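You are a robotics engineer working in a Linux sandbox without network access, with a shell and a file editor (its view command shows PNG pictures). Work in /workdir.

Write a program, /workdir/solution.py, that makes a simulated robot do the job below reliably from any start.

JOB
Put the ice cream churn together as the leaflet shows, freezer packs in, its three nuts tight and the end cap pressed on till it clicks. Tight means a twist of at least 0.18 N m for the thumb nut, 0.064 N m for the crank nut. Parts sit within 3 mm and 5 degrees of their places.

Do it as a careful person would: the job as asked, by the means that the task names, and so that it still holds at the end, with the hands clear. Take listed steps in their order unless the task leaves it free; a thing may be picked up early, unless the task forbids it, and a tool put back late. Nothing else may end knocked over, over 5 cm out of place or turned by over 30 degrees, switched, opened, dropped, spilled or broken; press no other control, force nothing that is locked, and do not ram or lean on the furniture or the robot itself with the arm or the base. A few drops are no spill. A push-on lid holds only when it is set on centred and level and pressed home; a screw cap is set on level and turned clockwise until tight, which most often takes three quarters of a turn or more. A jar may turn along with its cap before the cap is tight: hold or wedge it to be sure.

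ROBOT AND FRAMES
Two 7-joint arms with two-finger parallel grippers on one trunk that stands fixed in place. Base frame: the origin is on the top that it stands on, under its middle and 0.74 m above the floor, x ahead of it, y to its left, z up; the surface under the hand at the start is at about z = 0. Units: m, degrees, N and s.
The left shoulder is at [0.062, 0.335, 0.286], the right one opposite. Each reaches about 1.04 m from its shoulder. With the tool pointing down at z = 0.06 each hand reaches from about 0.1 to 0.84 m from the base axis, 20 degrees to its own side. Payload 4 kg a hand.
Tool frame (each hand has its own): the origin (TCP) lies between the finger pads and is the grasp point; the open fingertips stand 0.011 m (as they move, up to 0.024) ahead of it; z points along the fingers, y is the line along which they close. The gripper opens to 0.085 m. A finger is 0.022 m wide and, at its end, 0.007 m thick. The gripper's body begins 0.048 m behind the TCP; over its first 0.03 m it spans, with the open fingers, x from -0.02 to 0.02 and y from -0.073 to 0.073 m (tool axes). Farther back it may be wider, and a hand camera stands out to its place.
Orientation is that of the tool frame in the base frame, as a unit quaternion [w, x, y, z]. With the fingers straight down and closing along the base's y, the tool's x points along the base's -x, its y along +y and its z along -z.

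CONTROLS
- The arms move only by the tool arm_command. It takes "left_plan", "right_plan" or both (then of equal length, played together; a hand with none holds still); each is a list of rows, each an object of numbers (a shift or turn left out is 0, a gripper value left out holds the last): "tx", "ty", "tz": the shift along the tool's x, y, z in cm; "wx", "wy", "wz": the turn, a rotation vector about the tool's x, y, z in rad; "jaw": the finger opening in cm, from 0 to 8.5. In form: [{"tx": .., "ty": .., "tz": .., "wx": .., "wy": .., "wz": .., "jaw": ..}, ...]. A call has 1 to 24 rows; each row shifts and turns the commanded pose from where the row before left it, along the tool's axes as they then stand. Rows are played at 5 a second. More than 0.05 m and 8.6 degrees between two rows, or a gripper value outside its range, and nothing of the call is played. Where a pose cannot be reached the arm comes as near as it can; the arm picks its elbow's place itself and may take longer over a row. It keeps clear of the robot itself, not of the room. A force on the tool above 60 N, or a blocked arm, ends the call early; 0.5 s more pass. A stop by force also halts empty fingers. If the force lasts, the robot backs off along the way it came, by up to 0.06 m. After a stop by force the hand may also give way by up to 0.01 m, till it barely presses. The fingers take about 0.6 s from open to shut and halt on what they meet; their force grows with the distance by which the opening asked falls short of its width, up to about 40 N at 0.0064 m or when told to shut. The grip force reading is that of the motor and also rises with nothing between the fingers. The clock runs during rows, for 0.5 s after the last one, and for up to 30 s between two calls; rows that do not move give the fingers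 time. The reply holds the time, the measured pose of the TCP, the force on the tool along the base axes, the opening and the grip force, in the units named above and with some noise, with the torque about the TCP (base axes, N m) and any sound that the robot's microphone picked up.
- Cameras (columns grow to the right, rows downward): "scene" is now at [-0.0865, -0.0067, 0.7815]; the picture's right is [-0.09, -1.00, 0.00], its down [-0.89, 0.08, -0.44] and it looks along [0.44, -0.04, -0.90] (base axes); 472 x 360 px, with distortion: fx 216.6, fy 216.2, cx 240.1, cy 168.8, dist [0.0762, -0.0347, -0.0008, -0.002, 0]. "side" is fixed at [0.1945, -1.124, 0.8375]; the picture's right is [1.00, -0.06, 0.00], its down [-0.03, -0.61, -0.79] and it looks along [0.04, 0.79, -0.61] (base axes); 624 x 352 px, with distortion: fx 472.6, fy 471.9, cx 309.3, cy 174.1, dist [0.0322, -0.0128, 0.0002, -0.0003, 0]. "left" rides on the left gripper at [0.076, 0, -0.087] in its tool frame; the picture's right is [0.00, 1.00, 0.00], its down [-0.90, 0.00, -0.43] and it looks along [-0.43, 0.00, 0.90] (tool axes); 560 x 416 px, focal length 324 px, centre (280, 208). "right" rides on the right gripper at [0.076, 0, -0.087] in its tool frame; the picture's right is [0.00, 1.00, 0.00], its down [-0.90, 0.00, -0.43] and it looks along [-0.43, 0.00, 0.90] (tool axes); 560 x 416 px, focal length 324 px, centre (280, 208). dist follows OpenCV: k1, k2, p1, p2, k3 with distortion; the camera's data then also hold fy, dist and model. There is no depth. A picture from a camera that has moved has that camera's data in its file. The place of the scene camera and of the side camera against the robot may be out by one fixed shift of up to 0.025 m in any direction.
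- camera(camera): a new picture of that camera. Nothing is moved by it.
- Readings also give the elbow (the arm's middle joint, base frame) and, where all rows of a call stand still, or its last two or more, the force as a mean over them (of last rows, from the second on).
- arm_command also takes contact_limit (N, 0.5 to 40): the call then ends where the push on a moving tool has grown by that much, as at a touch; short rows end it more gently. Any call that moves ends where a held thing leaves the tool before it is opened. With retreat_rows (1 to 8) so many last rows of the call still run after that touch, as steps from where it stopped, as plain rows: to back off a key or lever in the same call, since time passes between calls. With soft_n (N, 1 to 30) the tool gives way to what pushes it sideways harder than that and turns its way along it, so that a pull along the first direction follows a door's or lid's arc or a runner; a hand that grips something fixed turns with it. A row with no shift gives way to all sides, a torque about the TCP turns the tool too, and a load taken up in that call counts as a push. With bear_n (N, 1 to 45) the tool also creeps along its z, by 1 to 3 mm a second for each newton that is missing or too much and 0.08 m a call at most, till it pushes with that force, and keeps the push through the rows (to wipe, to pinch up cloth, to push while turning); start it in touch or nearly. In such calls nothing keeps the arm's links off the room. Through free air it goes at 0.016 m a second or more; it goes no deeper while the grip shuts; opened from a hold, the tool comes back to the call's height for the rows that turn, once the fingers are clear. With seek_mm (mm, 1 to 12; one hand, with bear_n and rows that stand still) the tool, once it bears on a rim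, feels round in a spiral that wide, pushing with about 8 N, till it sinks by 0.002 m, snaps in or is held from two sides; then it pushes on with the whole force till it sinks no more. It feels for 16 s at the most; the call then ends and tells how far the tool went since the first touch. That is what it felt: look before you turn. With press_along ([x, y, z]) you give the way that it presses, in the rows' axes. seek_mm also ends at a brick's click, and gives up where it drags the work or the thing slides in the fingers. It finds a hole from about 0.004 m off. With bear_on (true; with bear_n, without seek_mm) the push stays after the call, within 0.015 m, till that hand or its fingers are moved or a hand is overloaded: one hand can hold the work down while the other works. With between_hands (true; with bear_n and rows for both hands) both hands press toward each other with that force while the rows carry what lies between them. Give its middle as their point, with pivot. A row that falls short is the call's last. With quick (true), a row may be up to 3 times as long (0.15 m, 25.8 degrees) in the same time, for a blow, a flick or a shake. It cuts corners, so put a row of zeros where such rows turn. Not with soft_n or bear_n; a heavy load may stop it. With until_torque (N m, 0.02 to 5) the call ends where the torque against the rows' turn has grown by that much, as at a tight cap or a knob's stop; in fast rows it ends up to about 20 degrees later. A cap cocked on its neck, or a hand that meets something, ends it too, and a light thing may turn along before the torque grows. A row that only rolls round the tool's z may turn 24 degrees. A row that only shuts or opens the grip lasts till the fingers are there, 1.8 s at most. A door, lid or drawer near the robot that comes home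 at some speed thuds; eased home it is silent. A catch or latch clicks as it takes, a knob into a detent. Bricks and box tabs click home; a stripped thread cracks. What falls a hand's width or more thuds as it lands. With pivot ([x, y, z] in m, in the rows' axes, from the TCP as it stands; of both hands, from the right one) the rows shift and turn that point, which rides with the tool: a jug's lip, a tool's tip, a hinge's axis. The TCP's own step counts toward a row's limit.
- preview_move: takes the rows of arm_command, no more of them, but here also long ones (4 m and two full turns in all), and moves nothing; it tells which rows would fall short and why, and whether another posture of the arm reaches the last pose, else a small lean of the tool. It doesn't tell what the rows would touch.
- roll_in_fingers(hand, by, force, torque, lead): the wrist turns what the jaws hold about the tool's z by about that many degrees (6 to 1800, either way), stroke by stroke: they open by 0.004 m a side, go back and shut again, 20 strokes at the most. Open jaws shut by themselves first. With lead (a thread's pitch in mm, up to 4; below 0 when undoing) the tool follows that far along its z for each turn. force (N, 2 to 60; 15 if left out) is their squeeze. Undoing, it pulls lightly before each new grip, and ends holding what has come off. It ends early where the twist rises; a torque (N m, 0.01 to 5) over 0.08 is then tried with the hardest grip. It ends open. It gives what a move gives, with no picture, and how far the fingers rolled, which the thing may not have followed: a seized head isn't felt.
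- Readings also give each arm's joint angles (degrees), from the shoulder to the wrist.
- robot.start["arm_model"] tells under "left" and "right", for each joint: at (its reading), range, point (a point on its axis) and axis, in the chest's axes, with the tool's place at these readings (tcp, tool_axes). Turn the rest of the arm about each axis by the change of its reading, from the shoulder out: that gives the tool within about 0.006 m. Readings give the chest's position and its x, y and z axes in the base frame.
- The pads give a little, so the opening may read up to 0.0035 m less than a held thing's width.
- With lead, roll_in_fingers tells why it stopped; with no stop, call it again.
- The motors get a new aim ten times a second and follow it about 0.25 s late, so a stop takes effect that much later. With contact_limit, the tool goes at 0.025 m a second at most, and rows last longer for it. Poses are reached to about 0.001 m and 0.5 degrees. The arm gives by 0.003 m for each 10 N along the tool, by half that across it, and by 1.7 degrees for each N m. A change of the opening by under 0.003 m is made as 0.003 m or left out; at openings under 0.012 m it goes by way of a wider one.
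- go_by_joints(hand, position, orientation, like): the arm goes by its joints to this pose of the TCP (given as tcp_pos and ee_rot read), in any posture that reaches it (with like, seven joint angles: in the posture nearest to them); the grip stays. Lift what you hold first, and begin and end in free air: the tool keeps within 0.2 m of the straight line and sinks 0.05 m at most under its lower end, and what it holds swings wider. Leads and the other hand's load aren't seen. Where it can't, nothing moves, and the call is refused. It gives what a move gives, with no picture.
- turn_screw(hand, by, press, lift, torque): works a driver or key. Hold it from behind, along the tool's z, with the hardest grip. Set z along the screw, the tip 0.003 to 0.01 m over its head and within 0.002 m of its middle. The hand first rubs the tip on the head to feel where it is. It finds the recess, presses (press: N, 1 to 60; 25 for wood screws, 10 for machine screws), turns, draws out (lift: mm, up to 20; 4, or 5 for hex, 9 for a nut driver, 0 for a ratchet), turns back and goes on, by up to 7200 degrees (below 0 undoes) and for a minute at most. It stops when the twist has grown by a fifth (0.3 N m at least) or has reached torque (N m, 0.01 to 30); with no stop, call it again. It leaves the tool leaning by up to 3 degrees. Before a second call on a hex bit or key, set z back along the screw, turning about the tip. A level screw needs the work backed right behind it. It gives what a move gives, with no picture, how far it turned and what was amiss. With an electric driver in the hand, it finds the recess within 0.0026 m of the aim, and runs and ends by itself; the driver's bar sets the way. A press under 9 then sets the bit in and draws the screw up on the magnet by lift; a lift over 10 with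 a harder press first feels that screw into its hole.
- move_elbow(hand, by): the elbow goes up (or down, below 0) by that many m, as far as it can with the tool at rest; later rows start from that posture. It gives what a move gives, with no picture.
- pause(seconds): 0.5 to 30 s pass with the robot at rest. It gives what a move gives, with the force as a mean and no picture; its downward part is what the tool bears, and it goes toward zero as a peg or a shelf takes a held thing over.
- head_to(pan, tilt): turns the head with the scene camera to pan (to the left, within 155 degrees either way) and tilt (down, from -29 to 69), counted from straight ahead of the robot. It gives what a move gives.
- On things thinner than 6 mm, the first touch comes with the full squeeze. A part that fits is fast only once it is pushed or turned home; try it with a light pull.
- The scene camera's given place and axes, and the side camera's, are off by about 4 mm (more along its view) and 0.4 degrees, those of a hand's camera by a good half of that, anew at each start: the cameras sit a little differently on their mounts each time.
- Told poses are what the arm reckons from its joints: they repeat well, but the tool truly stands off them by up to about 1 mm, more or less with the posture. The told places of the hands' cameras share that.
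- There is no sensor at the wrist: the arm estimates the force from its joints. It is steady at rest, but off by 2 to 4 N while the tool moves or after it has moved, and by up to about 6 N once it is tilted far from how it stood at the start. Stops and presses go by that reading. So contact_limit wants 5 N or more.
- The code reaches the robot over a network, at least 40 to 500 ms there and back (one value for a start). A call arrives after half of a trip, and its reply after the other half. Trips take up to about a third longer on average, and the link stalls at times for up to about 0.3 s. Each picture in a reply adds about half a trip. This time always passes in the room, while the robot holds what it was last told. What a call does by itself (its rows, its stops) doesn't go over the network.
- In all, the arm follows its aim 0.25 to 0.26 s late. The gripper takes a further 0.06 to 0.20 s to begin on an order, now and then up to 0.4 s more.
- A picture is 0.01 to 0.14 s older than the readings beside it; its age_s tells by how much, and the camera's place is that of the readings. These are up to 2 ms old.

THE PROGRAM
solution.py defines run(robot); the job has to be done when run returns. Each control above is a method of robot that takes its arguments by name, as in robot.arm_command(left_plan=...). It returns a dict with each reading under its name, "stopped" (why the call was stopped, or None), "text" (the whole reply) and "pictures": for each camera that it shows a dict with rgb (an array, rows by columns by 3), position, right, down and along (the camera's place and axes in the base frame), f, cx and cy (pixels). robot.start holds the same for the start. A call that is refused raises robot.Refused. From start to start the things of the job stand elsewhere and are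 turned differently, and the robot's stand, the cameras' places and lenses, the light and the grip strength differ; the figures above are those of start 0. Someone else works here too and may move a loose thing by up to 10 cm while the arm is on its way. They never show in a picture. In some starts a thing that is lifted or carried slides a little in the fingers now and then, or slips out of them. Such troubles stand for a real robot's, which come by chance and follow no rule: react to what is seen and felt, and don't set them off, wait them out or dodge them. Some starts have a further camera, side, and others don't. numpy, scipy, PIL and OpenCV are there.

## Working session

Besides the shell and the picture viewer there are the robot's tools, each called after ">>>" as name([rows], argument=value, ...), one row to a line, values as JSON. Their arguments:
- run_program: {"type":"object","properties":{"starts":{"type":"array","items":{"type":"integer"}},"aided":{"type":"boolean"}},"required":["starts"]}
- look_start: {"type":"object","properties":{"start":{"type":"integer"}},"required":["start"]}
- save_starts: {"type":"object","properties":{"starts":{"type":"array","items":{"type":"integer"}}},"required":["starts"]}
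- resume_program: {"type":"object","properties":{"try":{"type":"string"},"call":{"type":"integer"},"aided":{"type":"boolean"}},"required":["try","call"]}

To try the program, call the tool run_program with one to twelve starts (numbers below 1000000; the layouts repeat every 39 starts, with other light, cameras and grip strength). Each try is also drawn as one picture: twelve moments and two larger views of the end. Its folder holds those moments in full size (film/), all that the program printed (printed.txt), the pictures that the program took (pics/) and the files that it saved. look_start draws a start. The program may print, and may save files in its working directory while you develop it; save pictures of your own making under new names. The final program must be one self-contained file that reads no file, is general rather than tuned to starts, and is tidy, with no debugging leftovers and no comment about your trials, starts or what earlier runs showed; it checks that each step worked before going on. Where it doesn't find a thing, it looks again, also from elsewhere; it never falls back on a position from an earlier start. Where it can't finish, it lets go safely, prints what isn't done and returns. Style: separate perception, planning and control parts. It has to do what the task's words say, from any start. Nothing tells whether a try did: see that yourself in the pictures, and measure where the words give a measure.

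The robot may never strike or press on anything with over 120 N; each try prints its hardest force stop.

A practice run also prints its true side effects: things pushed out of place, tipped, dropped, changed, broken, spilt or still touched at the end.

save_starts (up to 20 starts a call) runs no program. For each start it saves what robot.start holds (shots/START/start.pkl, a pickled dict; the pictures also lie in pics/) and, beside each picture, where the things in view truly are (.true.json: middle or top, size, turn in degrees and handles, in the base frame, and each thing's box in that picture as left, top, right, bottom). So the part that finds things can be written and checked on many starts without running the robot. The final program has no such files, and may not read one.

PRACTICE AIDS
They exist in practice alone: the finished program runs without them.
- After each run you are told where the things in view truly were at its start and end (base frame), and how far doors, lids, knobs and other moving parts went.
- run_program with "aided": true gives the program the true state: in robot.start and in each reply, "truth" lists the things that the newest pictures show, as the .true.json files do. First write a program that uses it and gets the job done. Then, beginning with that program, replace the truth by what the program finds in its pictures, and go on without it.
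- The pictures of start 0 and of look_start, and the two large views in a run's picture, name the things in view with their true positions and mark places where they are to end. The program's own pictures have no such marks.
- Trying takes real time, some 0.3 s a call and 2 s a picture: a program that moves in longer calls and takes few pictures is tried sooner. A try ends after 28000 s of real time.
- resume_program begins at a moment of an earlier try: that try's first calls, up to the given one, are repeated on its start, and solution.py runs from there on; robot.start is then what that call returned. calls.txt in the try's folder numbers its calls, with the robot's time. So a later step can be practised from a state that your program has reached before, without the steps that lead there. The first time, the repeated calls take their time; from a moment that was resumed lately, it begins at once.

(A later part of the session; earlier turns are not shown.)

```bash
cd /workdir; cat src/75_worker.py src/80_job.py
```

```text
# ======================================================================================
# Control: looking, travelling, gripping and putting down
# ======================================================================================

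# Where a hand's camera stands for a survey: x, y toward the arm's own side, and the pitch.
STATIONS = ((0.23, 0.10, 15), (0.42, 0.10, 20), (0.44, 0.33, 20), (0.28, 0.30, 5),
            (0.37, 0.53, 18), (0.17, 0.55, 8))
FURTHER_STATIONS = ((0.15, 0.02, 12), (0.33, -0.02, 15), (0.50, 0.22, 15), (0.33, 0.20, 5),
                    (0.47, 0.48, 15), (0.27, 0.46, 0), (0.28, 0.68, 15), (0.08, 0.60, 5))


class Worker:
    """Both arms at the table, with what they know of it."""

    def __init__(self, robot):
        self.arms = [Arm(robot, side) for side in ("left", "right")]
        self.scene = Scene()
        self.planner = Planner(self.scene, self.arms)
        self.other = self.planner.other

    def look(self, arm):
        view = arm.look()
        view.tint = arm.camera.tint
        view.robot = [*MAST, *arm.hulls()[:2], *self.other(arm).hulls(),
                      *hulls_of(*gripper_bodies(view)[0])]
        if arm.load:
            view.robot += hulls_of(arm.load.thing.kind.shape, view.tool @ arm.load.in_hand)
        return view

    def cross(self, arm, target, least, most=Router.TOP):
        """Rise and swing over a target; returns False if that has to be planned anew."""
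        route = self.planner.route(arm, target, least, most)
        if route is None:
            raise Trouble(f"the {arm.side} arm has no free way")
        start, stops = route
        rise = (arm.kinematics.forward(start)[2] - arm.kinematics.forward(arm.joints)[2])[2, 3]
        if rise > 0.002:
            arm.glide(top := raised(arm.pose, rise))
            if gap(arm.pose, top) > 0.01:
                return self.cross(arm, target, 0, 0)
        try:
            for planned, joints in zip([start, *stops], stops):
                if abs(arm.joints - planned).max() > 25:
                    return False
                arm.swing_to(joints)
        except Refusal:
            return False
        return True

    def travel(self, arm, target):
        """Bring the tool to a pose in free air, over whatever is in the way."""
        if not any(self.cross(arm, target, least) for least in (0, 0.03, 0, 0)):
            raise Trouble(f"the {arm.side} arm finds no way")
        if gap(target, arm.pose) > 0.003:
            arm.glide(target)
        if gap(target, arm.pose) > 0.01:
            raise Trouble(f"the {arm.side} arm fell short")

    def park(self, arm):
        if gap(arm.pose, arm.parking) > 0.03:
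            self.travel(arm, arm.parking)

    def view_from(self, arm, x, y, pitch, height=0.46):
        """A picture with the hand's camera over a point, or None if it cannot get there."""
        axes = pointing(bearing(np.array([x, y]) - arm.kinematics.shoulder[:2]), pitch)
        target = shift(*([x, y, height] - apply(axes, arm.camera.mount[:3, 3]))) @ axes
        if self.planner.route(arm, target) is None:
            return None
        self.travel(arm, target)
        if arm.opening < 0.08 and not arm.load:
            arm.set_jaw(0.085)
        return self.look(arm)

    def survey(self, stations):
        """Pictures of the whole table from above, taken by one hand after the other."""
        views = []
        for arm in self.arms:
            self.park(self.other(arm))
            own = [view for x, y, pitch in stations[::arm.sign]
                   if (view := self.view_from(arm, x, y * arm.sign, pitch))]
            if arm.camera.tint is None:
                arm.camera.tint = table_tint(own)
            for view in own:
                view.tint = arm.camera.tint
            views += own
        return views

    def overlook(self, arm, point):
        """Pictures of the surroundings of a point, from above and from several sides."""
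        views = []
        for angle in range(0, 360, 90):
            x, y, _ = point + 0.09 * heading_vector(angle)
            if view := self.view_from(arm, x, y, 18, 0.42):
                views.append(view)
        return views

    def take_stock(self):
        """Find the table and all things on it."""
        views = self.survey(STATIONS)
        self.scene.outline_table(views)
        self.scene.stock(views)
        if any(len(self.scene.all_of(kind)) < kind.count for kind in SEARCH_ORDER):
            self.scene.stock(views + self.survey(FURTHER_STATIONS))

    def search(self, kind, arm=None, near=None):
        """Look for a missing thing: round a point if one is given, and then everywhere."""
        if arm and (views := self.overlook(arm, near)):
            thing = self.scene.find(kind, views, near, 0.25)
            if thing and thing.score >= Scene.SURE:
                self.scene.things.append(thing)
                return thing
        views = []
        for stations, least in ((STATIONS, 0.6), (FURTHER_STATIONS, Scene.LIKELY)):
            views += self.survey(stations)
            thing = self.scene.find(kind, views)
            if thing and thing.score >= least:
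                self.scene.things.append(thing)
                return thing
        raise Trouble(f"the {kind.name} is nowhere to be seen")

    def side_view(self, arm, thing):
        """A picture of a thing from another direction than the hand now sees it."""
        space = self.planner.space(arm, posture=self.other(arm).joints)
        start = arm.pose
        for angle, axis in itertools.product((25, -25, 15, -15), "xy"):
            pivot = make_pose(start[:3, :3], thing.middle)
            pose = pivot @ turn(axis, angle) @ inverse(pivot) @ raised(start, 0.03)
            path = [arm.kinematics.solve(blend(start, pose, share)) for share in (0.3, 0.6, 1)]
            if all(joints is not None for joints in path) and space.passable(
                    arm.kinematics, path, arm.opening, None, 0.012):
                arm.glide(pose)
                view = self.look(arm)
                arm.glide(start)
                return [view]
        return []

    def inspect(self, arm, thing):
        """Measure a thing from close by; one that is not there counts as lost."""
        views, before = [self.look(arm)], thing.pose
        seen = self.scene.update(thing, views)
        plain = tilt_of(thing.pose) < 1 and self.scene.is_level(
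            thing.middle, np.hypot(*thing.kind.shape.high[:2]) + 0.004)
        if not seen or not (plain or gap(before, thing.pose) < 1.5 * MM):
            views += self.side_view(arm, thing)
            thing.pose = before if tilt_of(before) > 10 else thing.pose
            seen = self.scene.update(thing, views)
        if not seen:
            self.scene.things.remove(thing)
            self.scene.ghosts.append(thing)
            arm.lost = thing
            raise Trouble(f"the {thing.kind.name} is not where it was")

    def approach(self, things, seat):
        """Bring a hand over one of some things and check it from there; returns the transfer."""
        steady = 0
        for attempt in range(6):
            transfer = self.planner.transfer(things, seat)
            if transfer is None:
                raise Trouble(f"the {seat.kind.name} cannot be gripped where it lies")
            pick, arm, things = transfer.pick, transfer.pick.arm, [transfer.thing]
            step = step_of(inverse(arm.pose) @ pick.standoff)
            if attempt and np.linalg.norm(step[:3]) < 0.02 and np.linalg.norm(step[3:]) < 0.6:
                return transfer
            self.park(self.other(arm))
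            if abs(arm.opening - pick.opening) > 0.02:
                arm.set_jaw(pick.opening)
            with self.on_trial(arm, pick.tool):
                self.travel(arm, pick.standoff)
            if steady == 2:
                return transfer
            before = transfer.thing.middle
            self.inspect(arm, transfer.thing)
            steady = (steady + 1) * (np.linalg.norm(transfer.thing.middle - before) < 3 * MM)
        raise Trouble(f"the {seat.kind.name} is hard to make out")

    @contextmanager
    def on_trial(self, arm, tool):
        """A pose of the tool that leads to trouble is avoided afterwards."""
        try:
            yield
        except Trouble:
            if not arm.lost:
                self.planner.avoid(arm, tool)
            raise

    def close_on(self, pick):
        """Move in from the standoff and shut the fingers; backs out if the part is not met."""
        arm = pick.arm
        arm.glide(pick.standoff, jaw=pick.opening)
        if not arm.feel(pick.tool @ shift(z=-0.015)):
            arm.feel(pick.tool, 0.003)
        if gap(arm.pose, pick.tool) < 2.5 * MM:
            arm.set_jaw(0)
            if abs(arm.opening / MM + 0.4 - pick.hold.width) < 2.5:
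                return
            arm.set_jaw(pick.opening)
        arm.glide(pick.standoff)
        raise Trouble(f"the {arm.side} hand missed its grip")

    def grip(self, thing, pick):
        """Take a thing into a hand; a missed one may have been moved and is looked at anew."""
        arm = pick.arm
        try:
            with self.on_trial(arm, pick.tool):
                self.close_on(pick)
        except Trouble:
            self.inspect(arm, thing)
            raise
        in_hand = inverse(arm.pose) @ pick.part
        off_centre = apply(in_hand, np.array(pick.hold.point) * MM)[1]
        arm.load = Load(thing, pick.hold, shift(y=-off_centre) @ in_hand)
        self.scene.things.remove(thing)

    def check_load(self, arm, view):
        """Measure how a part sits in the hand; one that has swung far needs a new plan."""
        load = arm.load
        near = [thing.body for thing in self.scene.things if gap(thing.pose, view.tool) < 0.3]
        believed = view.tool @ load.in_hand
        fit = fit_in_hand(load.thing.kind, load.hold, believed, view, near)
        load.in_hand = inverse(view.tool) @ fit.pose
        if tilt_of(inverse(believed) @ fit.pose) > 20:
            raise Trouble(f"the {load.thing.kind.name} sits askew in the hand")
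        return fit

    def let_go(self, arm, pose):
        """Open the fingers on a part that is then at a pose."""
        load, arm.load = arm.load, None
        load.thing.pose = pose
        self.scene.things.append(load.thing)
        arm.set_jaw((load.hold.width + 7) * MM)

    def put_down(self, arm, goal):
        """Set the part in a hand down on the table."""
        with self.on_trial(arm, goal @ inverse(arm.load.in_hand)):
            self.travel(arm, raised(goal, 0.04) @ inverse(arm.load.in_hand))
        self.check_load(arm, self.look(arm))
        tool = goal @ inverse(arm.load.in_hand)
        if not arm.feel(raised(tool, 0.008)):
            arm.feel(raised(tool, -4 * MM), 0.002)
        if arm.pose[2, 3] - tool[2, 3] > 5 * MM:
            self.planner.avoid(arm, tool)
            raise Trouble("something is in the way on the table")
        shape = arm.load.thing.kind.shape
        top = apply(goal, shape.corners)[:, 2].max()
        self.let_go(arm, self.scene.settle(shape, goal))
        rise = self.planner.headroom(arm, top + 0.045 - arm.pose[2, 3])
        arm.glide(raised(arm.pose, max(rise, 0.05)))

    def push(self, transfer):
        """Slide a thing along the table with shut fingers; returns it as it is found afterwards."""
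        thing, pick, arm = transfer.thing, transfer.pick, transfer.pick.arm
        arm.glide(pick.standoff, jaw=0)
        if arm.feel(pick.tool, 0.003) or arm.feel(transfer.goal @ inverse(pick.in_hand), 0.003):
            self.planner.avoid(arm, pick.tool)
        arm.glide(blend(arm.pose, pick.tool, 0.3))
        arm.feel(arm.pose @ shift(z=-STANDOFF))
        self.scene.things.remove(thing)
        return self.search(thing.kind, arm, transfer.goal[:3, 3])

    def fetch(self, things, seat):
        """Take one of some things so that it can go to a seat; returns the arm and the goal."""
        for _ in range(5):
            transfer = self.approach(things, seat)
            if transfer.pick.hold is None:
                things = [self.push(transfer)]
                continue
            self.grip(transfer.thing, transfer.pick)
            if transfer.goals.final:
                return transfer.pick.arm, transfer.goal
            self.put_down(transfer.pick.arm, transfer.goal)
            things = [transfer.thing]
        raise Trouble(f"the {seat.kind.name} could not be stood up")

    def recover(self):
        """After trouble: put down what is held, and look for what was lost."""
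        for arm in self.arms:
            if arm.load:
                goal = self.planner.spot_for_load(arm)
                if goal is None:
                    raise Trouble(f"there is no room for the {arm.load.thing.kind.name}")
                self.put_down(arm, goal)
            if arm.lost:
                lost, arm.lost = arm.lost, None
                arm.feel(raised(arm.pose, self.planner.headroom(arm, 0.08)))
                self.search(lost.kind, arm, lost.middle * [1, 1, 0])


# ======================================================================================
# The job
# ======================================================================================

# The leaflet's steps in their order.
SEATS = (Seat(CAN, TUB, shift(z=FLOOR), 9, 140),
         Seat(SHAFT, CAN, shift(z=5), 13, 135),
         *(Seat(PADDLE, SHAFT, shift(z=z), 180 - z, 205 - z, SQUARE, drop=93 - z, aside=35)
           for z in (18, 46, 74)),
         Seat(LID, CAN, shift(z=112), 67, 95, aside=55),
         *(Seat(PACK, TUB, sleeve @ shift(z=FLOOR), 23, 160, ACROSS) for sleeve in SLEEVES),
         Seat(BRIDGE, TUB, shift(z=149.5), 47, 80, ALONG),
         *(Seat(THUMB_NUT, TUB, stud @ shift(z=157.3), 10.7, 50, twist=0.22) for stud in STUDS),
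         Seat(BUSHING, BRIDGE, shift(z=-0.3), 48, 75, aside=20),
         Seat(CRANK, SHAFT, HUB, 30, 60, SQUARE, aside=20),
         Seat(GRIP, CRANK, CRANK_PIN @ shift(z=7.7), 56, 80, aside=20),
         Seat(CRANK_NUT, CRANK, shift(z=17.5), 12.5, 63, twist=0.09),
         Seat(CAP, CRANK, CRANK_PIN @ shift(z=54), 10, 45))

# How far the things that carry others can stand off their places: slide, lift, lean and spin.
PLAY = {TUB: (3 * MM, 0.01 * MM, 0.01, 2), CAN: (1.5 * MM, 0.01 * MM, 0.01, 0.01),
        SHAFT: (1.5 * MM, 0.01 * MM, 0.01, 5), BRIDGE: (1.5 * MM, 0.01 * MM, 0.01, 2),
        CRANK: (1.2 * MM, 0.3 * MM, 1, 5)}


class Job(Worker):
    """The assembly of the churn."""

    def __init__(self, robot):
        super().__init__(robot)
        self.churn = []

    def built(self, kind):
        return next(thing for thing in self.churn if thing.kind is kind)

    def loose(self, kind):
        return [thing for thing in self.scene.all_of(kind) if thing not in self.churn]

    def prepared(self, seat):
        """A seat bound to its carrier, with the arms and the turns that can serve it."""
        seat = replace(seat, parent=self.built(seat.carrier))
< truncated lines 331-348 >
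...     """Give a part of the churn a new pose; all that rides on it moves along."""
        motion = pose @ np.linalg.inv(thing.pose)
        riders = [part for part, seat in zip(self.churn[1:], SEATS)
                  if thing.kind is TUB or seat.carrier is thing.kind is CRANK]
        for part in [thing, *riders]:
            part.pose = motion @ part.pose

    def foreground(self, arm, view):
        """What may hide the churn in a view of a hand: its load and the other hand."""
        other = self.other(arm)
        bodies = [(gripper_shape(round(2 * other.opening / MM)), other.pose)]
        if arm.load:
            bodies.append((arm.load.thing.kind.shape, view.tool @ arm.load.in_hand))
        return bodies

    def refit(self, arm, view, thing, spread, pose=None):
        """Fit a part of the churn to a view of a hand, starting from its own or a given pose."""
        blockers = [part.body for part in self.churn if part is not thing]
        return fit_shape(thing.kind.shape, thing.pose if pose is None else pose, [view], spread,
                         blockers + self.foreground(arm, view))

    def track(self, arm, view, thing):
        """Measure a part of the churn; returns whether it was seen. The crank may have swung."""
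        spread = freedom(*PLAY[thing.kind])
        spread[:3, 3:] = np.cross(spread[3:, 3:].T, thing.middle - thing.pose[:3, 3]).T
        fit = self.refit(arm, view, thing, spread)
        if thing.kind is CRANK and fit.support < 0.55:
            fit = clearest(self.refit(arm, view, thing, spread, thing.pose @ turn("z", yaw))
                           for yaw in range(0, 360, 10))
        seen = fit.support > 0.55 and fit.count > 25
        if seen:
            self.move_with(thing, fit.pose)
        return seen

    def track_whole(self, arm, view):
        """Measure the churn as one body that may have been dragged; returns whether it was seen."""
        tub, whole = self.churn[0], Group([thing.body for thing in self.churn])
        fit = clearest(fit_shape(whole, shift(x, y) @ tub.pose, [view], 2 * freedom(*PLAY[TUB]),
                                 self.foreground(arm, view))
                       for x, y in itertools.product(np.linspace(-0.024, 0.024, 5), repeat=2))
        seen = fit.support > 0.45 and fit.count > 50
        if seen:
            self.move_with(tub, fit.pose)
        return seen

    def track_churn(self, arm, view):
        """Measure the tub and the parts that carry others; returns those that were seen."""
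        tub, *carriers = [thing for thing in self.churn if thing.kind in PLAY]
        seen = [tub] * (self.track(arm, view, tub) or self.track_whole(arm, view))
        return seen + [thing for thing in carriers if self.track(arm, view, thing)]

    def find_tub_again(self, arm):
        """The tub has been moved: look for it from above."""
        tub = self.churn[0]
        views = self.overlook(arm, tub.pose[:3, 3])
        known, self.scene.things = self.scene.things, [
            thing for thing in self.scene.things if thing not in self.churn]
        found = self.scene.find(TUB, views, tub.middle, 0.25)
        self.scene.things = known
        if found and found.score > Scene.SURE:
            flip = 180 * (found.pose[:3, 0] @ tub.pose[:3, 0] < 0)
            self.move_with(tub, found.pose @ turn("z", flip))

    def hover(self, arm, seat, goal):
        """Bring the part in a hand over its seat, and measure both from there."""
        tool = raised(seat.nearest(goal), seat.goals.rise) @ inverse(arm.load.in_hand)
        spot = shift(*-seat.aside * MM * unit(tool[:3, 0] * [1, 1, 0])) @ tool
        if arm.kinematics.solve(spot) is None or self.planner.route(arm, spot) is None:
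            spot = tool
        with self.on_trial(arm, raised(tool, -seat.goals.rise)):
            self.travel(arm, spot)
        view = self.look(arm)
        self.check_load(arm, view)
        return bool({self.churn[0], seat.parent} & set(self.track_churn(arm, view)))

    @staticmethod
    def over_seat(arm, seat, height):
        """The pose of the tool that holds its part at a height over the place of release."""
        return raised(seat.nearest(arm.part), height) @ inverse(arm.load.in_hand)

    @staticmethod
    def shortfall(arm, seat):
        return arm.part[2, 3] - seat.nearest(arm.part)[2, 3]

    def lower(self, arm, seat):
        """Lower the part in a hand till it touches; returns whether it got to where it should."""
        entry = (seat.entry - seat.drop) * MM
        stages = [(entry + 0.012, 0.005), (entry + 0.003, 0.003),
                  (min(entry, 0.012) - 0.004, 0.004), (0 if seat.drop else -0.009, 0.002)]
        touched = any(arm.feel(self.over_seat(arm, seat, height), pace) for height, pace in stages
                      if height < self.shortfall(arm, seat))
        if seat.twist:
            return touched and self.shortfall(arm, seat) < 10 * MM
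        beside = self.shortfall(arm, seat) < -7 * MM and not seat.drop
        return arm.heard_click or self.shortfall(arm, seat) < 2.5 * MM and not beside

    def insert(self, arm, seat, goal):
        """Bring the part in a hand into its seat; one that catches is measured anew and felt in."""
        for seek in (0, 0, 2) if seat.twist else (0, 3, 6):
            if not self.hover(arm, seat, goal):
                self.find_tub_again(arm)
                continue
            goal = seat.nearest(arm.part)
            arm.glide(self.over_seat(arm, seat, seat.goals.rise))
            if self.lower(arm, seat):
                return
            short = self.shortfall(arm, seat)
            if seat.kind is CRANK and 0 < short < 0.014:
                arm.rock(9)
            elif seek and short > 0:
                arm.press(9, seek_mm=seek)
            if self.shortfall(arm, seat) < short - 0.5 * MM and self.lower(arm, seat):
                return
            arm.feel(raised(arm.pose, seat.goals.rise - self.shortfall(arm, seat)))
        raise Trouble(f"the {seat.kind.name} does not go into its place")

    def measure(self, arm, seat, thing, lift):
        """Fit a part that has been let go at its seat, or within about lift of its height."""
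        view = self.look(arm)
        self.track_churn(arm, view)
        spread = freedom(1.5 * MM, lift, 2, 2 if thing.kind.turns else 0.01)
        fit = self.refit(arm, view, thing, spread, seat.place(thing.pose))
        absent = seat.fastened and colour_share(thing.kind, fit.pose, view) < 0.15
        return replace(fit, support=0) if absent or seat.height(fit.pose) < -5 * MM else fit

    def has_dropped_in(self, arm, seat):
        """Whether a part that has just slipped out of a hand has fallen into its seat."""
        thing = arm.lost
        if np.linalg.norm((thing.pose - seat.pose)[:2, 3]) > 0.008:
            return False
        arm.feel(raised(arm.pose, max(0.05 - seat.height(thing.pose), 0.02)))
        arm.set_jaw(0.05)
        fit = self.measure(arm, seat, thing, 4 * MM)
        if fit.support < 0.58 or seat.height(fit.pose) > (9.5 if seat.fastened else 3.5) * MM:
            return False
        thing.pose, arm.lost = fit.pose, None
        self.scene.things.append(thing)
        return True

    @staticmethod
    def plumb(arm, point):
        """The hand's pose made upright and brought to a point."""
        return make_pose((levelled(arm.pose @ OVER) @ OVER)[:3, :3], point)

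    def recentre(self, arm, seat, nut, height):
        """Set the open fingers round a nut again, which may have dragged the tub along."""
        hold = nut.kind.holds[0]
        if arm.opening < hold.width * MM:
            self.scene.things.remove(nut)
            arm.lost = nut
            if not self.has_dropped_in(arm, seat):
                raise Trouble(f"the {nut.kind.name} has fallen off")
        elif not self.track_whole(arm, self.look(arm)):
            return
        nut.pose = raised(seat.pose, height)
        tool = self.plumb(arm, nut.pose[:3, 3] + grasp_pose(hold, 0, 0)[2, 3] * UP)
        if arm.pose[2, 3] > tool[2, 3] + 0.015:
            arm.glide(raised(tool, 0.025), jaw=(hold.width + 12) * MM)
        arm.feel(tool)

    def screw(self, arm, seat, nut):
        """Turn a nut down its thread till it is tight; one that jams is backed off."""
        start, turned, jams = seat.height(nut.pose), 0, 0
        for _ in range(12):
            rolled, tight = arm.roll(540, seat.twist)
            turned += rolled
            down = turned / 360 * THREAD > 0.8 * THREAD_LENGTH
            jams = (jams + 1) * (tight and not down)
            if jams == 2:
                turned, jams = max(turned + arm.roll(-400, 2 * seat.twist)[0], 0), 0
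            self.recentre(arm, seat, nut, max(start - turned / 360 * THREAD, 0) * (not down))
            if tight and down:
                arm.roll(60, 1.35 * seat.twist)
                return
        raise Failure(f"the {nut.kind.name} does not get tight")

    @contextmanager
    def crank_held(self, arm):
        """The crank would turn along with its nut, so the other hand forks its grip."""
        for attempt in range(3):
            hold = self.planner.steadying(arm, self.built(CRANK).pose)
            if hold is None:
                raise Trouble("the crank cannot be held")
            try:
                with self.on_trial(hold.arm, hold.tool):
                    hold.arm.set_jaw(hold.opening)
                    self.travel(hold.arm, hold.standoff)
                    self.close_on(hold)
                break
            except Trouble:
                if attempt == 2:
                    raise
        hold.arm.set_jaw(hold.arm.opening + 3.2 * MM)
        try:
            yield
        finally:
            hold.arm.set_jaw(hold.opening)
            hold.arm.glide(hold.standoff)

    def start_thread(self, arm, seat):
        """Make the nut in a hand take hold before the fingers first open."""
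        before = arm.pose
        arm.twist_on()
        if self.shortfall(arm, seat) > 7 * MM:
            arm.feel(raised(arm.pose, 0.04))
            raise Trouble(f"the {seat.kind.name} does not take hold")
        self.let_go(arm, arm.part)
        arm.glide(raised(before, arm.pose[2, 3] - before[2, 3]))

    def tighten(self, arm, seat, nut):
        """Make a nut tight that has been set on its thread."""
        if arm.load:
            self.check_load(arm, self.look(arm))
            if max(tilt_of(arm.part), 180 - tilt_of(arm.pose)) > 6:
                arm.feel(raised(arm.pose, 0.04))
                raise Trouble(f"the {nut.kind.name} sits askew")
        with self.crank_held(arm) if seat.kind is CRANK_NUT else nullcontext():
            if arm.load:
                self.start_thread(arm, seat)
            else:
                self.recentre(arm, seat, nut, seat.height(nut.pose))
            try:
                self.screw(arm, seat, nut)
            except Trouble as trouble:
                raise trouble if arm.lost else Failure(trouble)

    def snap_on(self, arm, seat, cap):
        """Press the cap onto its pin till it clicks: in the fingers first, then with their tips."""
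        if arm.load:
            if not arm.heard_click:
                arm.press(20)
            self.let_go(arm, seat.pose)
        for force in (30, 45, 45):
            if arm.heard_click:
                return
            self.scene.things.remove(cap)
            arm.lost = cap
            if not self.has_dropped_in(arm, seat):
                raise Trouble("the end cap has fallen off")
            top = cap.pose[:3, 3] + (cap.kind.shape.high[2] + fingertip(0)) * UP
            arm.glide(self.plumb(arm, top + 0.02 * UP), jaw=0)
            arm.feel(self.plumb(arm, top - 0.008 * UP), 0.002)
            arm.press(force)
            arm.glide(raised(arm.pose, 0.02))
        if not arm.heard_click:
            raise Failure("the end cap does not click")

    def install(self, seat):
        """Fetch a part, fit it, fasten it, draw the hand back and look at the result."""
        if not self.loose(seat.kind):
            self.search(seat.kind)
        arm, goal = self.fetch(self.loose(seat.kind), seat)
        thing, arm.heard_click = arm.load.thing, False
        try:
            self.insert(arm, seat, goal)
        except Trouble:
            if not (arm.lost and self.has_dropped_in(arm, seat)):
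                raise
        if seat.twist:
            self.tighten(arm, seat, thing)
        elif seat.kind is CAP:
            self.snap_on(arm, seat, thing)
        elif arm.load:
            if seat.kind is LID:
                arm.press(20)
            self.let_go(arm, seat.place(arm.part))
        self.churn.append(thing)
        arm.glide(raised(arm.pose, 0.05))
        self.confirm(arm, seat, thing)

    def confirm(self, arm, seat, thing):
        """A part that stands off its seat counts as loose again, one that is not there as lost."""
        fit = self.measure(arm, seat, thing, 3 * MM)
        if fit.count <= 60:
            return
        if fit.support < 0.42 and not seat.drop:
            self.scene.things.remove(thing)
            arm.lost = self.churn.pop()
            raise Trouble(f"the {thing.kind.name} is not in its place")
        if fit.support > 0.65 and not seat.fastened and seat.height(fit.pose) > 4 * MM:
            self.churn.pop().pose = fit.pose
            raise Trouble(f"the {thing.kind.name} is not down in its place")

    def persist(self, action, attempts):
        """Try an action, and after trouble put things in order and try again."""
        for attempt in range(attempts):
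            try:
                self.recover()
                return action()
            except Trouble:
                if attempt == attempts - 1:
                    raise

    def begin(self):
        self.take_stock()
        if not self.scene.all_of(TUB):
            raise Trouble("the tub is nowhere to be seen")
        self.churn = self.scene.all_of(TUB)

    def install_next(self, count):
        """Fit the next part, unless the churn already has count parts."""
        if len(self.churn) < count:
            self.install(self.prepared(SEATS[len(self.churn) - 1]))

    def assemble(self):
        if not self.churn:
            self.persist(self.begin, 2)
        while len(self.churn) <= len(SEATS):
            self.persist(partial(self.install_next, len(self.churn) + 1), 8)

    def withdraw(self):
        """Put down what is held and take both hands away."""
        for arm in self.arms:
            arm.lost = None
        for arm in self.arms:
            self.persist(lambda: self.park(arm), 3)


def run(robot):
    job = Job(robot)
    try:
        job.assemble()
    except Exception as trouble:
        undone = [seat.kind.name for seat in SEATS[max(len(job.churn) - 1, 0):]]
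        print(f"Stopped, because {trouble}. Not fitted: {', '.join(undone)}.")
    try:
        job.withdraw()
    except Trouble as trouble:
        print(f"The hands are not clear, because {trouble}.")
```

View /workdir/runs/032_start209/film.png

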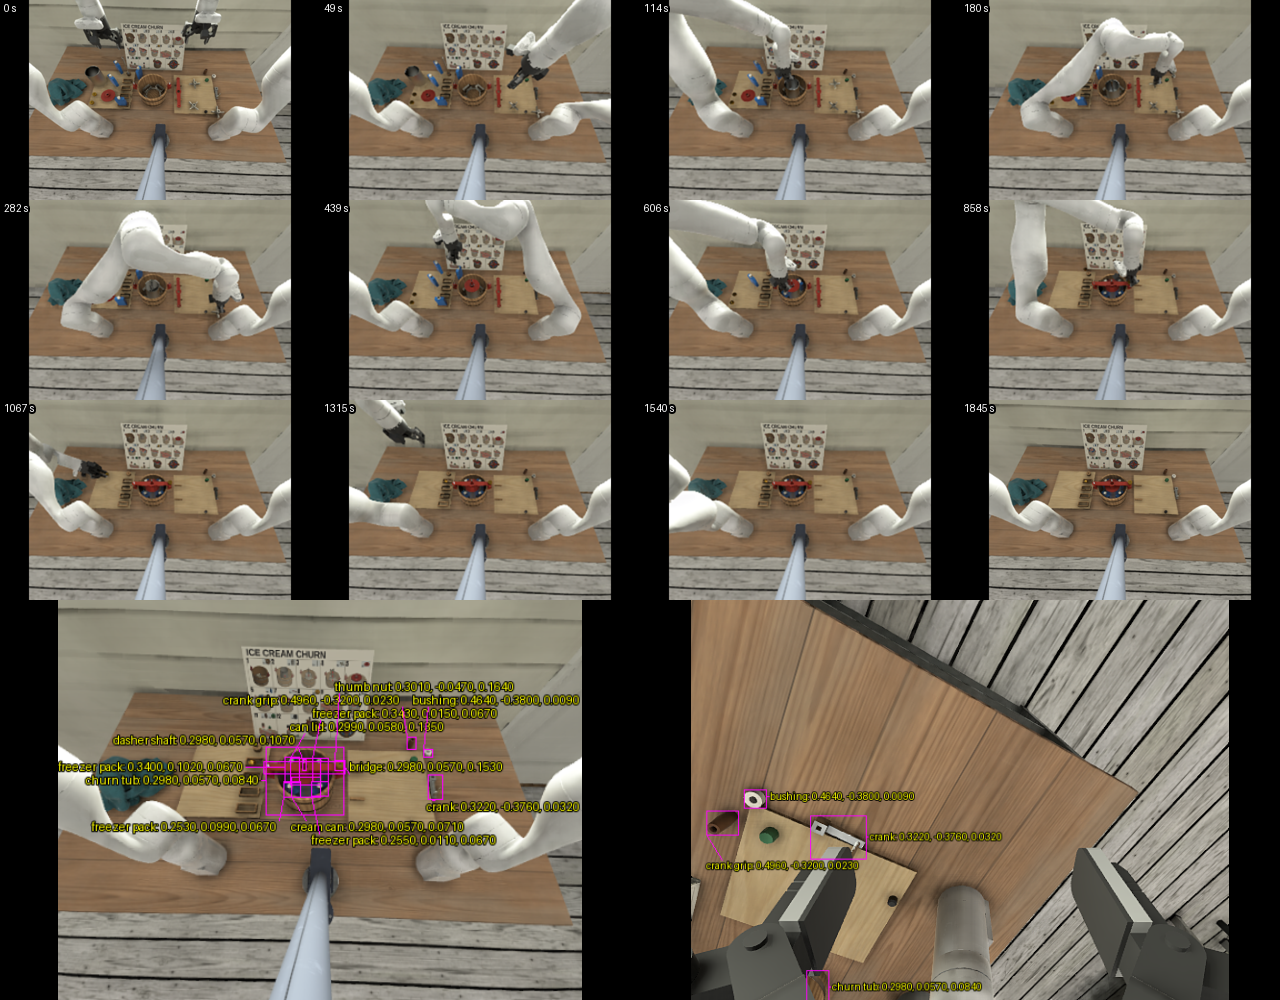

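```bash
cd /workdir; cat runs/032_start209/printed.txt | tail -30 | cut -c1-300; sed -n '440,480p' runs/032_start209/calls.txt | cut -c1-200; cat src/70_arm.py
```

```text
Stopped, because the thumb nut is nowhere to be seen. Not fitted: thumb nut, bushing, crank, crank grip, crank nut, end cap.
17 troubles
440 1101.2 s arm_command
441 1102.6 s arm_command
442 1103.1 s preview_move
443 1108.7 s arm_command
444 1112.7 s arm_command
445 1117.9 s go_by_joints
446 1119.4 s arm_command
447 1119.6 s camera
448 1124.6 s go_by_joints
449 1128.1 s go_by_joints
450 1131.1 s go_by_joints
451 1131.3 s camera
452 1133.9 s arm_command
453 1134.1 s camera
454 1136.2 s arm_command
455 1139.1 s arm_command
456 1142.3 s arm_command
457 1144.0 s arm_command
458 1145.3 s arm_command
459 1146.7 s arm_command
460 1157.4 s go_by_joints
461 1157.7 s camera
462 1160.1 s arm_command
463 1162.2 s arm_command
464 1163.7 s arm_command
465 1165.3 s arm_command
466 1167.0 s arm_command
467 1170.3 s go_by_joints
468 1171.7 s arm_command
469 1172.0 s camera
470 1174.2 s arm_command
471 1177.3 s arm_command
472 1179.1 s arm_command
473 1180.2 s arm_command
474 1181.9 s arm_command
475 1184.2 s go_by_joints
476 1188.3 s arm_command
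477 1193.7 s go_by_joints
478 1195.6 s arm_command
479 1195.9 s camera
480 1197.7 s go_by_joints


# ======================================================================================
# Control: moves of one arm
# ======================================================================================

class Trouble(Exception):
    """A step did not go as planned."""


class Refusal(Trouble):
    """The robot did not take a move on."""


class Failure(Exception):
    """A step went wrong in a way that another try would not mend."""


def poses_between(start, target, pace):
    """Even steps from one pose to another."""
    angle = np.degrees(np.linalg.norm(step_of(inverse(start) @ target)[3:]))
    count = int(max(gap(start, target) / pace, angle / 8)) + 1
    return [blend(start, target, (index + 1) / count) for index in range(count)]


def row_of(start, target):
    step = step_of(inverse(start) @ target) * [100, 100, 100, 1, 1, 1]
    return dict(zip(("tx", "ty", "tz", "wx", "wy", "wz"), step.tolist()))


@dataclass
class Load:
    """A thing in a hand, with its pose in the tool frame."""

    thing: Thing
    hold: Hold
    in_hand: np.ndarray


class Arm:
    """An arm with its hand and its camera."""

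    GIVE = 0.3 * MM

    def __init__(self, robot, side):
        self.robot, self.side, self.readings = robot, side, robot.start
        self.sign = 1 if side == "left" else -1
        self.kinematics = Kinematics(robot.start["arm_model"][side], robot.start["chest position"])
        self.camera = HandCamera(robot.start["pictures"][side], self.pose, self.opening)
        self.parking = shift(0.24, 0.66 * self.sign, 0.38) @ pointing(62 * self.sign)
        self.parking_joints = self.kinematics.solve(self.parking)
        self.load, self.lost, self.heard_click = None, None, False

    @property
    def pose(self):
        w, x, y, z = self.readings[self.side + "_ee_rot"]
        return make_pose(Rotation.from_quat([x, y, z, w]).as_matrix(),
                         self.readings[self.side + "_tcp_pos"])

    @property
    def joints(self):
        return np.array(self.readings[self.side + "_joint angles"])

    @property
    def opening(self):
        return self.readings[self.side + "_width"]

    @property
    def burden(self):
        return self.load and (self.load.thing.kind, self.load.in_hand)

    @property
    def part(self):
        """The pose of the part in the hand."""
        return self.pose @ self.load.in_hand

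    def hulls(self, joints=None):
        return self.kinematics.hulls(self.joints if joints is None else joints, self.opening)

    def look(self):
        reply = self.robot.camera(camera=self.side)
        self.listen(reply)
        return self.camera.view(reply["pictures"][self.side], self.opening)

    def listen(self, reply):
        self.heard_click |= any(sound in reply.get("text", "") for sound in ("snap", "click"))

    def call(self, control, **arguments):
        """Use a control of the robot and keep its readings; returns why it stopped, or None."""
        try:
            self.readings = control(**arguments)
        except self.robot.Refused as refusal:
            raise Refusal(f"the {self.side} arm refused a move: {refusal}") from refusal
        self.listen(self.readings)
        stopped = self.readings["stopped"]
        if self.load and ("left the tool" in (stopped or "")
                          or self.opening < (self.load.hold.width - 3.2) * MM):
            self.load.thing.pose = self.part
            self.lost, self.load = self.load.thing, None
            raise Trouble(f"the {self.lost.kind.name} slipped out of the fingers")
        return stopped

    def play(self, rows, **options):
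        """Play rows of any number; returns why they were stopped, or None."""
        for first in range(0, len(rows), 24):
            plan = {self.side + "_plan": rows[first:first + 24]}
            if stopped := self.call(self.robot.arm_command, **plan, **options):
                return stopped
        return None

    def _line(self, target, pace):
        """Rows for a straight move that eases into its end."""
        poses = [self.pose, *poses_between(self.pose, target, pace)]
        if gap(*poses[-2:]) > 0.012:
            poses[-1:] = [blend(*poses[-2:], share) for share in (0.6, 0.9, 1)]
        return [row_of(a, b) for a, b in zip(poses, poses[1:])]

    def glide(self, target, jaw=None):
        """Move on a straight line through free air."""
        rows = self._line(target, 0.03)
        if jaw is not None:
            rows[0]["jaw"] = jaw * 100
        if stopped := self.play(rows):
            raise Trouble(f"the {self.side} arm was stopped: {stopped}")

    def feel(self, target, pace=0.005):
        """Move gently toward a pose; returns whether something was touched."""
        return bool(self.play(self._line(target, pace), contact_limit=7))

    def set_jaw(self, opening):
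        self.play([{"jaw": float(np.clip(opening * 100, 0, 8.5))}])

    def follow(self, path):
        """Lead the tool through poses, as far as the preview allows; returns why it stopped."""
        poses = [self.pose]
        for pose in path:
            poses += poses_between(poses[-1], pose, 0.03)
        rows = [row_of(a, b) for a, b in zip(poses, poses[1:])]
        for first in range(0, len(rows), 24):
            piece = rows[first:first + 24]
            if "fall short" in self.robot.preview_move(**{self.side + "_plan": piece})["text"]:
                raise Refusal(f"the {self.side} arm cannot follow its way")
            if stopped := self.play(piece):
                return stopped
        return None

    def swing_to(self, joints):
        """Move by the joints to a posture, or else lead the tool along the same curve."""
        path = [self.kinematics.forward(step)[2] for step in joint_path(self.joints, joints)[1:]]
        x, y, z, w = Rotation.from_matrix(path[-1][:3, :3]).as_quat().tolist()
        try:
            stopped = self.call(self.robot.go_by_joints, hand=self.side, like=joints.tolist(),
                                position=path[-1][:3, 3].tolist(), orientation=[w, x, y, z])
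        except Refusal:
            stopped = self.follow(path)
        if stopped or gap(self.pose, path[-1]) > 0.02:
            raise Trouble(f"the {self.side} arm was stopped: {stopped or 'it fell short'}")

    def press(self, force, rows=None, **options):
        """Push straight down with a force, and take most of it off again."""
        down = (-self.pose[2, :3]).tolist()
        self.play(rows or [{"tz": 0}] * 10, bear_n=force, press_along=down, **options)
        self.play(self._line(raised(self.pose, 0.8 * self.GIVE * force), 0.003))

    def rock(self, force):
        """Push the part in the hand down while leaning it a little to all sides."""
        rows = [{axis: sign * 0.025} for axis in ("wy", "wx", "wy")
                for sign in (1, 1, -1, -1, -1, -1, 1, 1)]
        self.press(force, rows, pivot=self.load.in_hand[:3, 3].tolist())

    def twist_on(self):
        """Turn the nut in the hand back and then half a turn on, under a light push."""
        step = -0.14 * self.load.in_hand[:3, 2]
        rows = [dict(zip(("wx", "wy", "wz"), (sign * step).tolist()))
                for sign in [-1] * 11 + [1] * 22]
        self.press(5, rows, pivot=self.load.in_hand[:3, 3].tolist())

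    def roll(self, degrees, torque):
        """Turn a nut between the fingers; returns the degrees and whether it got that tight."""
        stopped = self.call(self.robot.roll_in_fingers, hand=self.side, by=degrees, force=15,
                            torque=torque, lead=float(np.sign(degrees) * THREAD / MM))
        rolled = np.copysign(self.readings.get("fingers rolled", degrees), degrees)
        return rolled, "torque asked for" in (stopped or "")
```

```bash
cd /workdir/dev; export OMP_NUM_THREADS=1 OPENBLAS_NUM_THREADS=1; cat lib.py; cat g1.py; ls ../runs/032_start209/film
```

```text
import glob,pickle,sys,time,json
import numpy as np, cv2
def loadsrc(g,upto='99'):
    for f in sorted(glob.glob('/workdir/src/*.py')):
        if f.split('/')[-1][:2]<=upto: exec(compile(open(f).read(),f,'exec'),g)
loadsrc(globals())
from PIL import Image
np.set_printoptions(precision=4,suppress=True,linewidth=170)
TOLD={'left':make_pose((turn('z',90)@turn('x',-25.46))[:3,:3],[0.0748,0.0012,-0.0870]),'right':make_pose((turn('z',90)@turn('x',-25.48))[:3,:3],[0.0767,0.00095,-0.0861])}
def rawview(d,h,width=0.0853,mount=None):
    R=np.array([d['right'],d['down'],d['along']]).T; u,s,vt=np.linalg.svd(R)
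    cam=make_pose(u@vt,d['position']); tool=cam@inverse(TOLD[h])
    v=View(np.ascontiguousarray(d['rgb']),cam if mount is None else tool@mount,d['f'],(d['cx']-0.5,d['cy']-0.5),tool,width); v.hand=h
    return v
def loadview(f,h=None,width=None,mounts=None):
    d=pickle.load(open(f,'rb')); h=h or d['hand']
    if width is None: width=d['width'] if 'width' in d else d['state'].get(h+'_width',0.0853)
    return rawview(d,h,width,mounts and mounts[h])
def overlay(view,items,scale=4,pad=12,box=None,grip=True,size=None):
    pts=[]
    for it in items:
        sh,pose=it[:2]
        c=Contours(sh,pose,view,(gripper_bodies(view) if grip else [])+[i[:2] for i in items if i is not it],2,3000); pts.append(c.pixels)
    allp=np.concatenate(pts)
    if box is None:
        if len(allp)==0: allp=np.array([[0,0],[559,415.]])
        box=np.r_[np.maximum(allp.min(0)-pad,0),np.minimum(allp.max(0)+pad,[560,416])].astype(int)
    im=view.rgb[box[1]:box[3],box[0]:box[2]]
    if size: scale=size/max(im.shape[:2])
    im=cv2.resize(im,None,fx=scale,fy=scale,interpolation=cv2.INTER_CUBIC)
    cols=[(0,255,0),(255,0,255),(0,255,255),(255,255,0)]
    for k,p in enumerate(pts):
        for u in p:
            q=((u-box[:2]+0.5)*scale-0.5).round().astype(int); cv2.rectangle(im,tuple(q),tuple(q+(scale>2)),cols[k%4],-1)
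    return im
def sheet(ims,out='/workdir/tmp/m.png',W=1800,labels=None):
    x=y=h=0; pos=[]
    for im in ims:
        if x+im.shape[1]>W and x: x=0;y+=h;h=0
        pos.append((x,y)); x+=im.shape[1]+2; h=max(h,im.shape[0]+2)
    S=np.zeros((y+h,max(p[0]+i.shape[1] for p,i in zip(pos,ims)),3),np.uint8)
    for k,((x,y),im) in enumerate(zip(pos,ims)):
        S[y:y+im.shape[0],x:x+im.shape[1]]=im
        if labels: cv2.putText(S,str(labels[k]),(x+2,y+12),0,0.42,(255,255,0),1,cv2.LINE_AA)
    Image.fromarray(S).save(out)
def pview(f):
    d=pickle.load(open(f,'rb')); v=View(d['rgb'],d['camera'],d['focal'],d['centre'],d['tool'],d['opening']); v.side=d.get('side'); return v
SURV={int(p.split('start')[1]):p for p in glob.glob('/workdir/runs/009_start*')+glob.glob('/workdir/runs/010_start*')}
def survey(s): return [pview(f) for f in sorted(glob.glob(SURV[s]+'/v??.pkl'))]
ALLT=pickle.load(open('/workdir/tmp/allt.pkl','rb'))
def tview(run,n):
    d=pickle.load(open(f'/workdir/runs/{run}/v{n:03d}.pkl','rb')); v=View(d['rgb'],d['camera'],d['focal'],d['centre'],d['tool'],d['opening'])
    K={k.name:k for k in SEARCH_ORDER}
    v.side,v.tint,v.robot=d['side'],d['tint'],d['robot']; v.things=[Thing(K[n],p) for n,p in d['things']]
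    v.load=d['load'] and Thing(K[d['load'][0]],v.tool@d['load'][1]); return v
def show(run,ns,ov=True,scale=1.0,W=1700):
    ims=[]
    for n in ns:
        v=tview(run,n); items=[t.body for t in v.things if t.kind.loose and v.frames(v.project(t.middle[None]),-150)[0]]+([v.load.body] if v.load else [])
        ims.append(overlay(v,items,scale=scale,box=np.array([0,0,560,416])) if ov and items else cv2.resize(v.rgb,None,fx=scale,fy=scale,interpolation=cv2.INTER_AREA if scale<1 else cv2.INTER_CUBIC))
    sheet(ims,W=W,labels=ns)
def zoom(run,n,name=None,size=400,pad=25,ov=True,pose=None):
    v=tview(run,n); c=[t for t in v.things if t.kind.name==name]
    t=min(c,key=lambda t:gap(t.pose,v.tool)) if c else v.load
    if pose is not None: t=Thing(t.kind,pose)
    p=v.project(apply(t.pose,t.kind.shape.corners)); box=np.r_[np.maximum(p.min(0)-pad,0),np.minimum(p.max(0)+pad,[560,416])].astype(int)
    if ov: return overlay(v,[t.body],box=box,size=size)
    im=v.rgb[box[1]:box[3],box[0]:box[2]]; s=size/max(im.shape[:2]); return cv2.resize(im,None,fx=s,fy=s,interpolation=cv2.INTER_CUBIC)
def sub(f,a,b,n=1):
    f='/workdir/src/'+f; s=open(f).read(); assert s.count(a)>=1,(f,a); assert n==0 or s.count(a)==n,(f,a,s.count(a)); open(f,'w').write(s.replace(a,b))
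def crop(run,n,p,r=0.04,size=300):
    v=tview(run,n) if isinstance(n,int) else n; p=np.array(p,float); u=v.project(p[None])[0]; h=r*v.focal/np.linalg.norm(v.camera[:3,3]-p)
    if not(0<u[0]<560 and 0<u[1]<416): return None
    s=size/(2*h); return cv2.warpAffine(v.rgb,np.array([[s,0,size/2-s*u[0]],[0,s,size/2-s*u[1]]]),(size,size),flags=cv2.INTER_CUBIC)
def crops(run,ns,p,r=0.04,size=300): return [(n,im) for n in ns if (im:=crop(run,n,p,r,size)) is not None]
def csheet(items,W=1500): sheet([i for _,i in items],labels=[n for n,_ in items],W=W)
from lib import *
import types
K={k.name:k for k in SEARCH_ORDER}
def state(run,name):
    st=pickle.load(open(f'/workdir/runs/{run}/state{name}.pkl','rb'))
    job=Job(types.SimpleNamespace(start=st['start']))
    job.scene.things+=[Thing(K[n],p,s) for n,p,s in st['things']]; job.churn=[job.scene.things[i] for i in st['churn']]
    job.scene.clutter,job.scene.table=st['clutter'],st['table']
    for a,d in zip(job.arms,st['arms']): a.camera.__dict__.update(d['cam']); a.readings=d['readings']
    return job
def teleport(arm,tool,w=None):
    q=arm.kinematics.solve(tool); r=dict(arm.readings); x,y,z,ww=Rotation.from_matrix(tool[:3,:3]).as_quat()
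    r[arm.side+'_ee_rot']=[ww,x,y,z]; r[arm.side+'_tcp_pos']=tool[:3,3]; r[arm.side+'_joint angles']=q
    if w is not None: r[arm.side+'_width']=w
    arm.readings=r
if __name__=='__main__':
  for run,nm in (('027_start117','13r'),('027_start145','12r')):
    job=state(run,nm); L,R=job.arms
    print(run,'L',L.joints,L.parking_joints,L.readings['left_elbow'],'\n R',R.joints,R.kinematics.solve(R.pose),R.pose[:3,3],R.readings['right_elbow'], R.kinematics.forward(R.joints)[:2])
    sp=job.planner.space(R,posture=L.joints); print(sp.hand_room(R.pose,R.opening),sp.arm_room(R.kinematics,R.joints))
00_0s.png
01_49s.png
02_114s.png
03_180s.png
04_282s.png
05_439s.png
06_606s.png
07_858s.png
08_1067s.png
09_1315s.png
10_1540s.png
11_1845s.png
```

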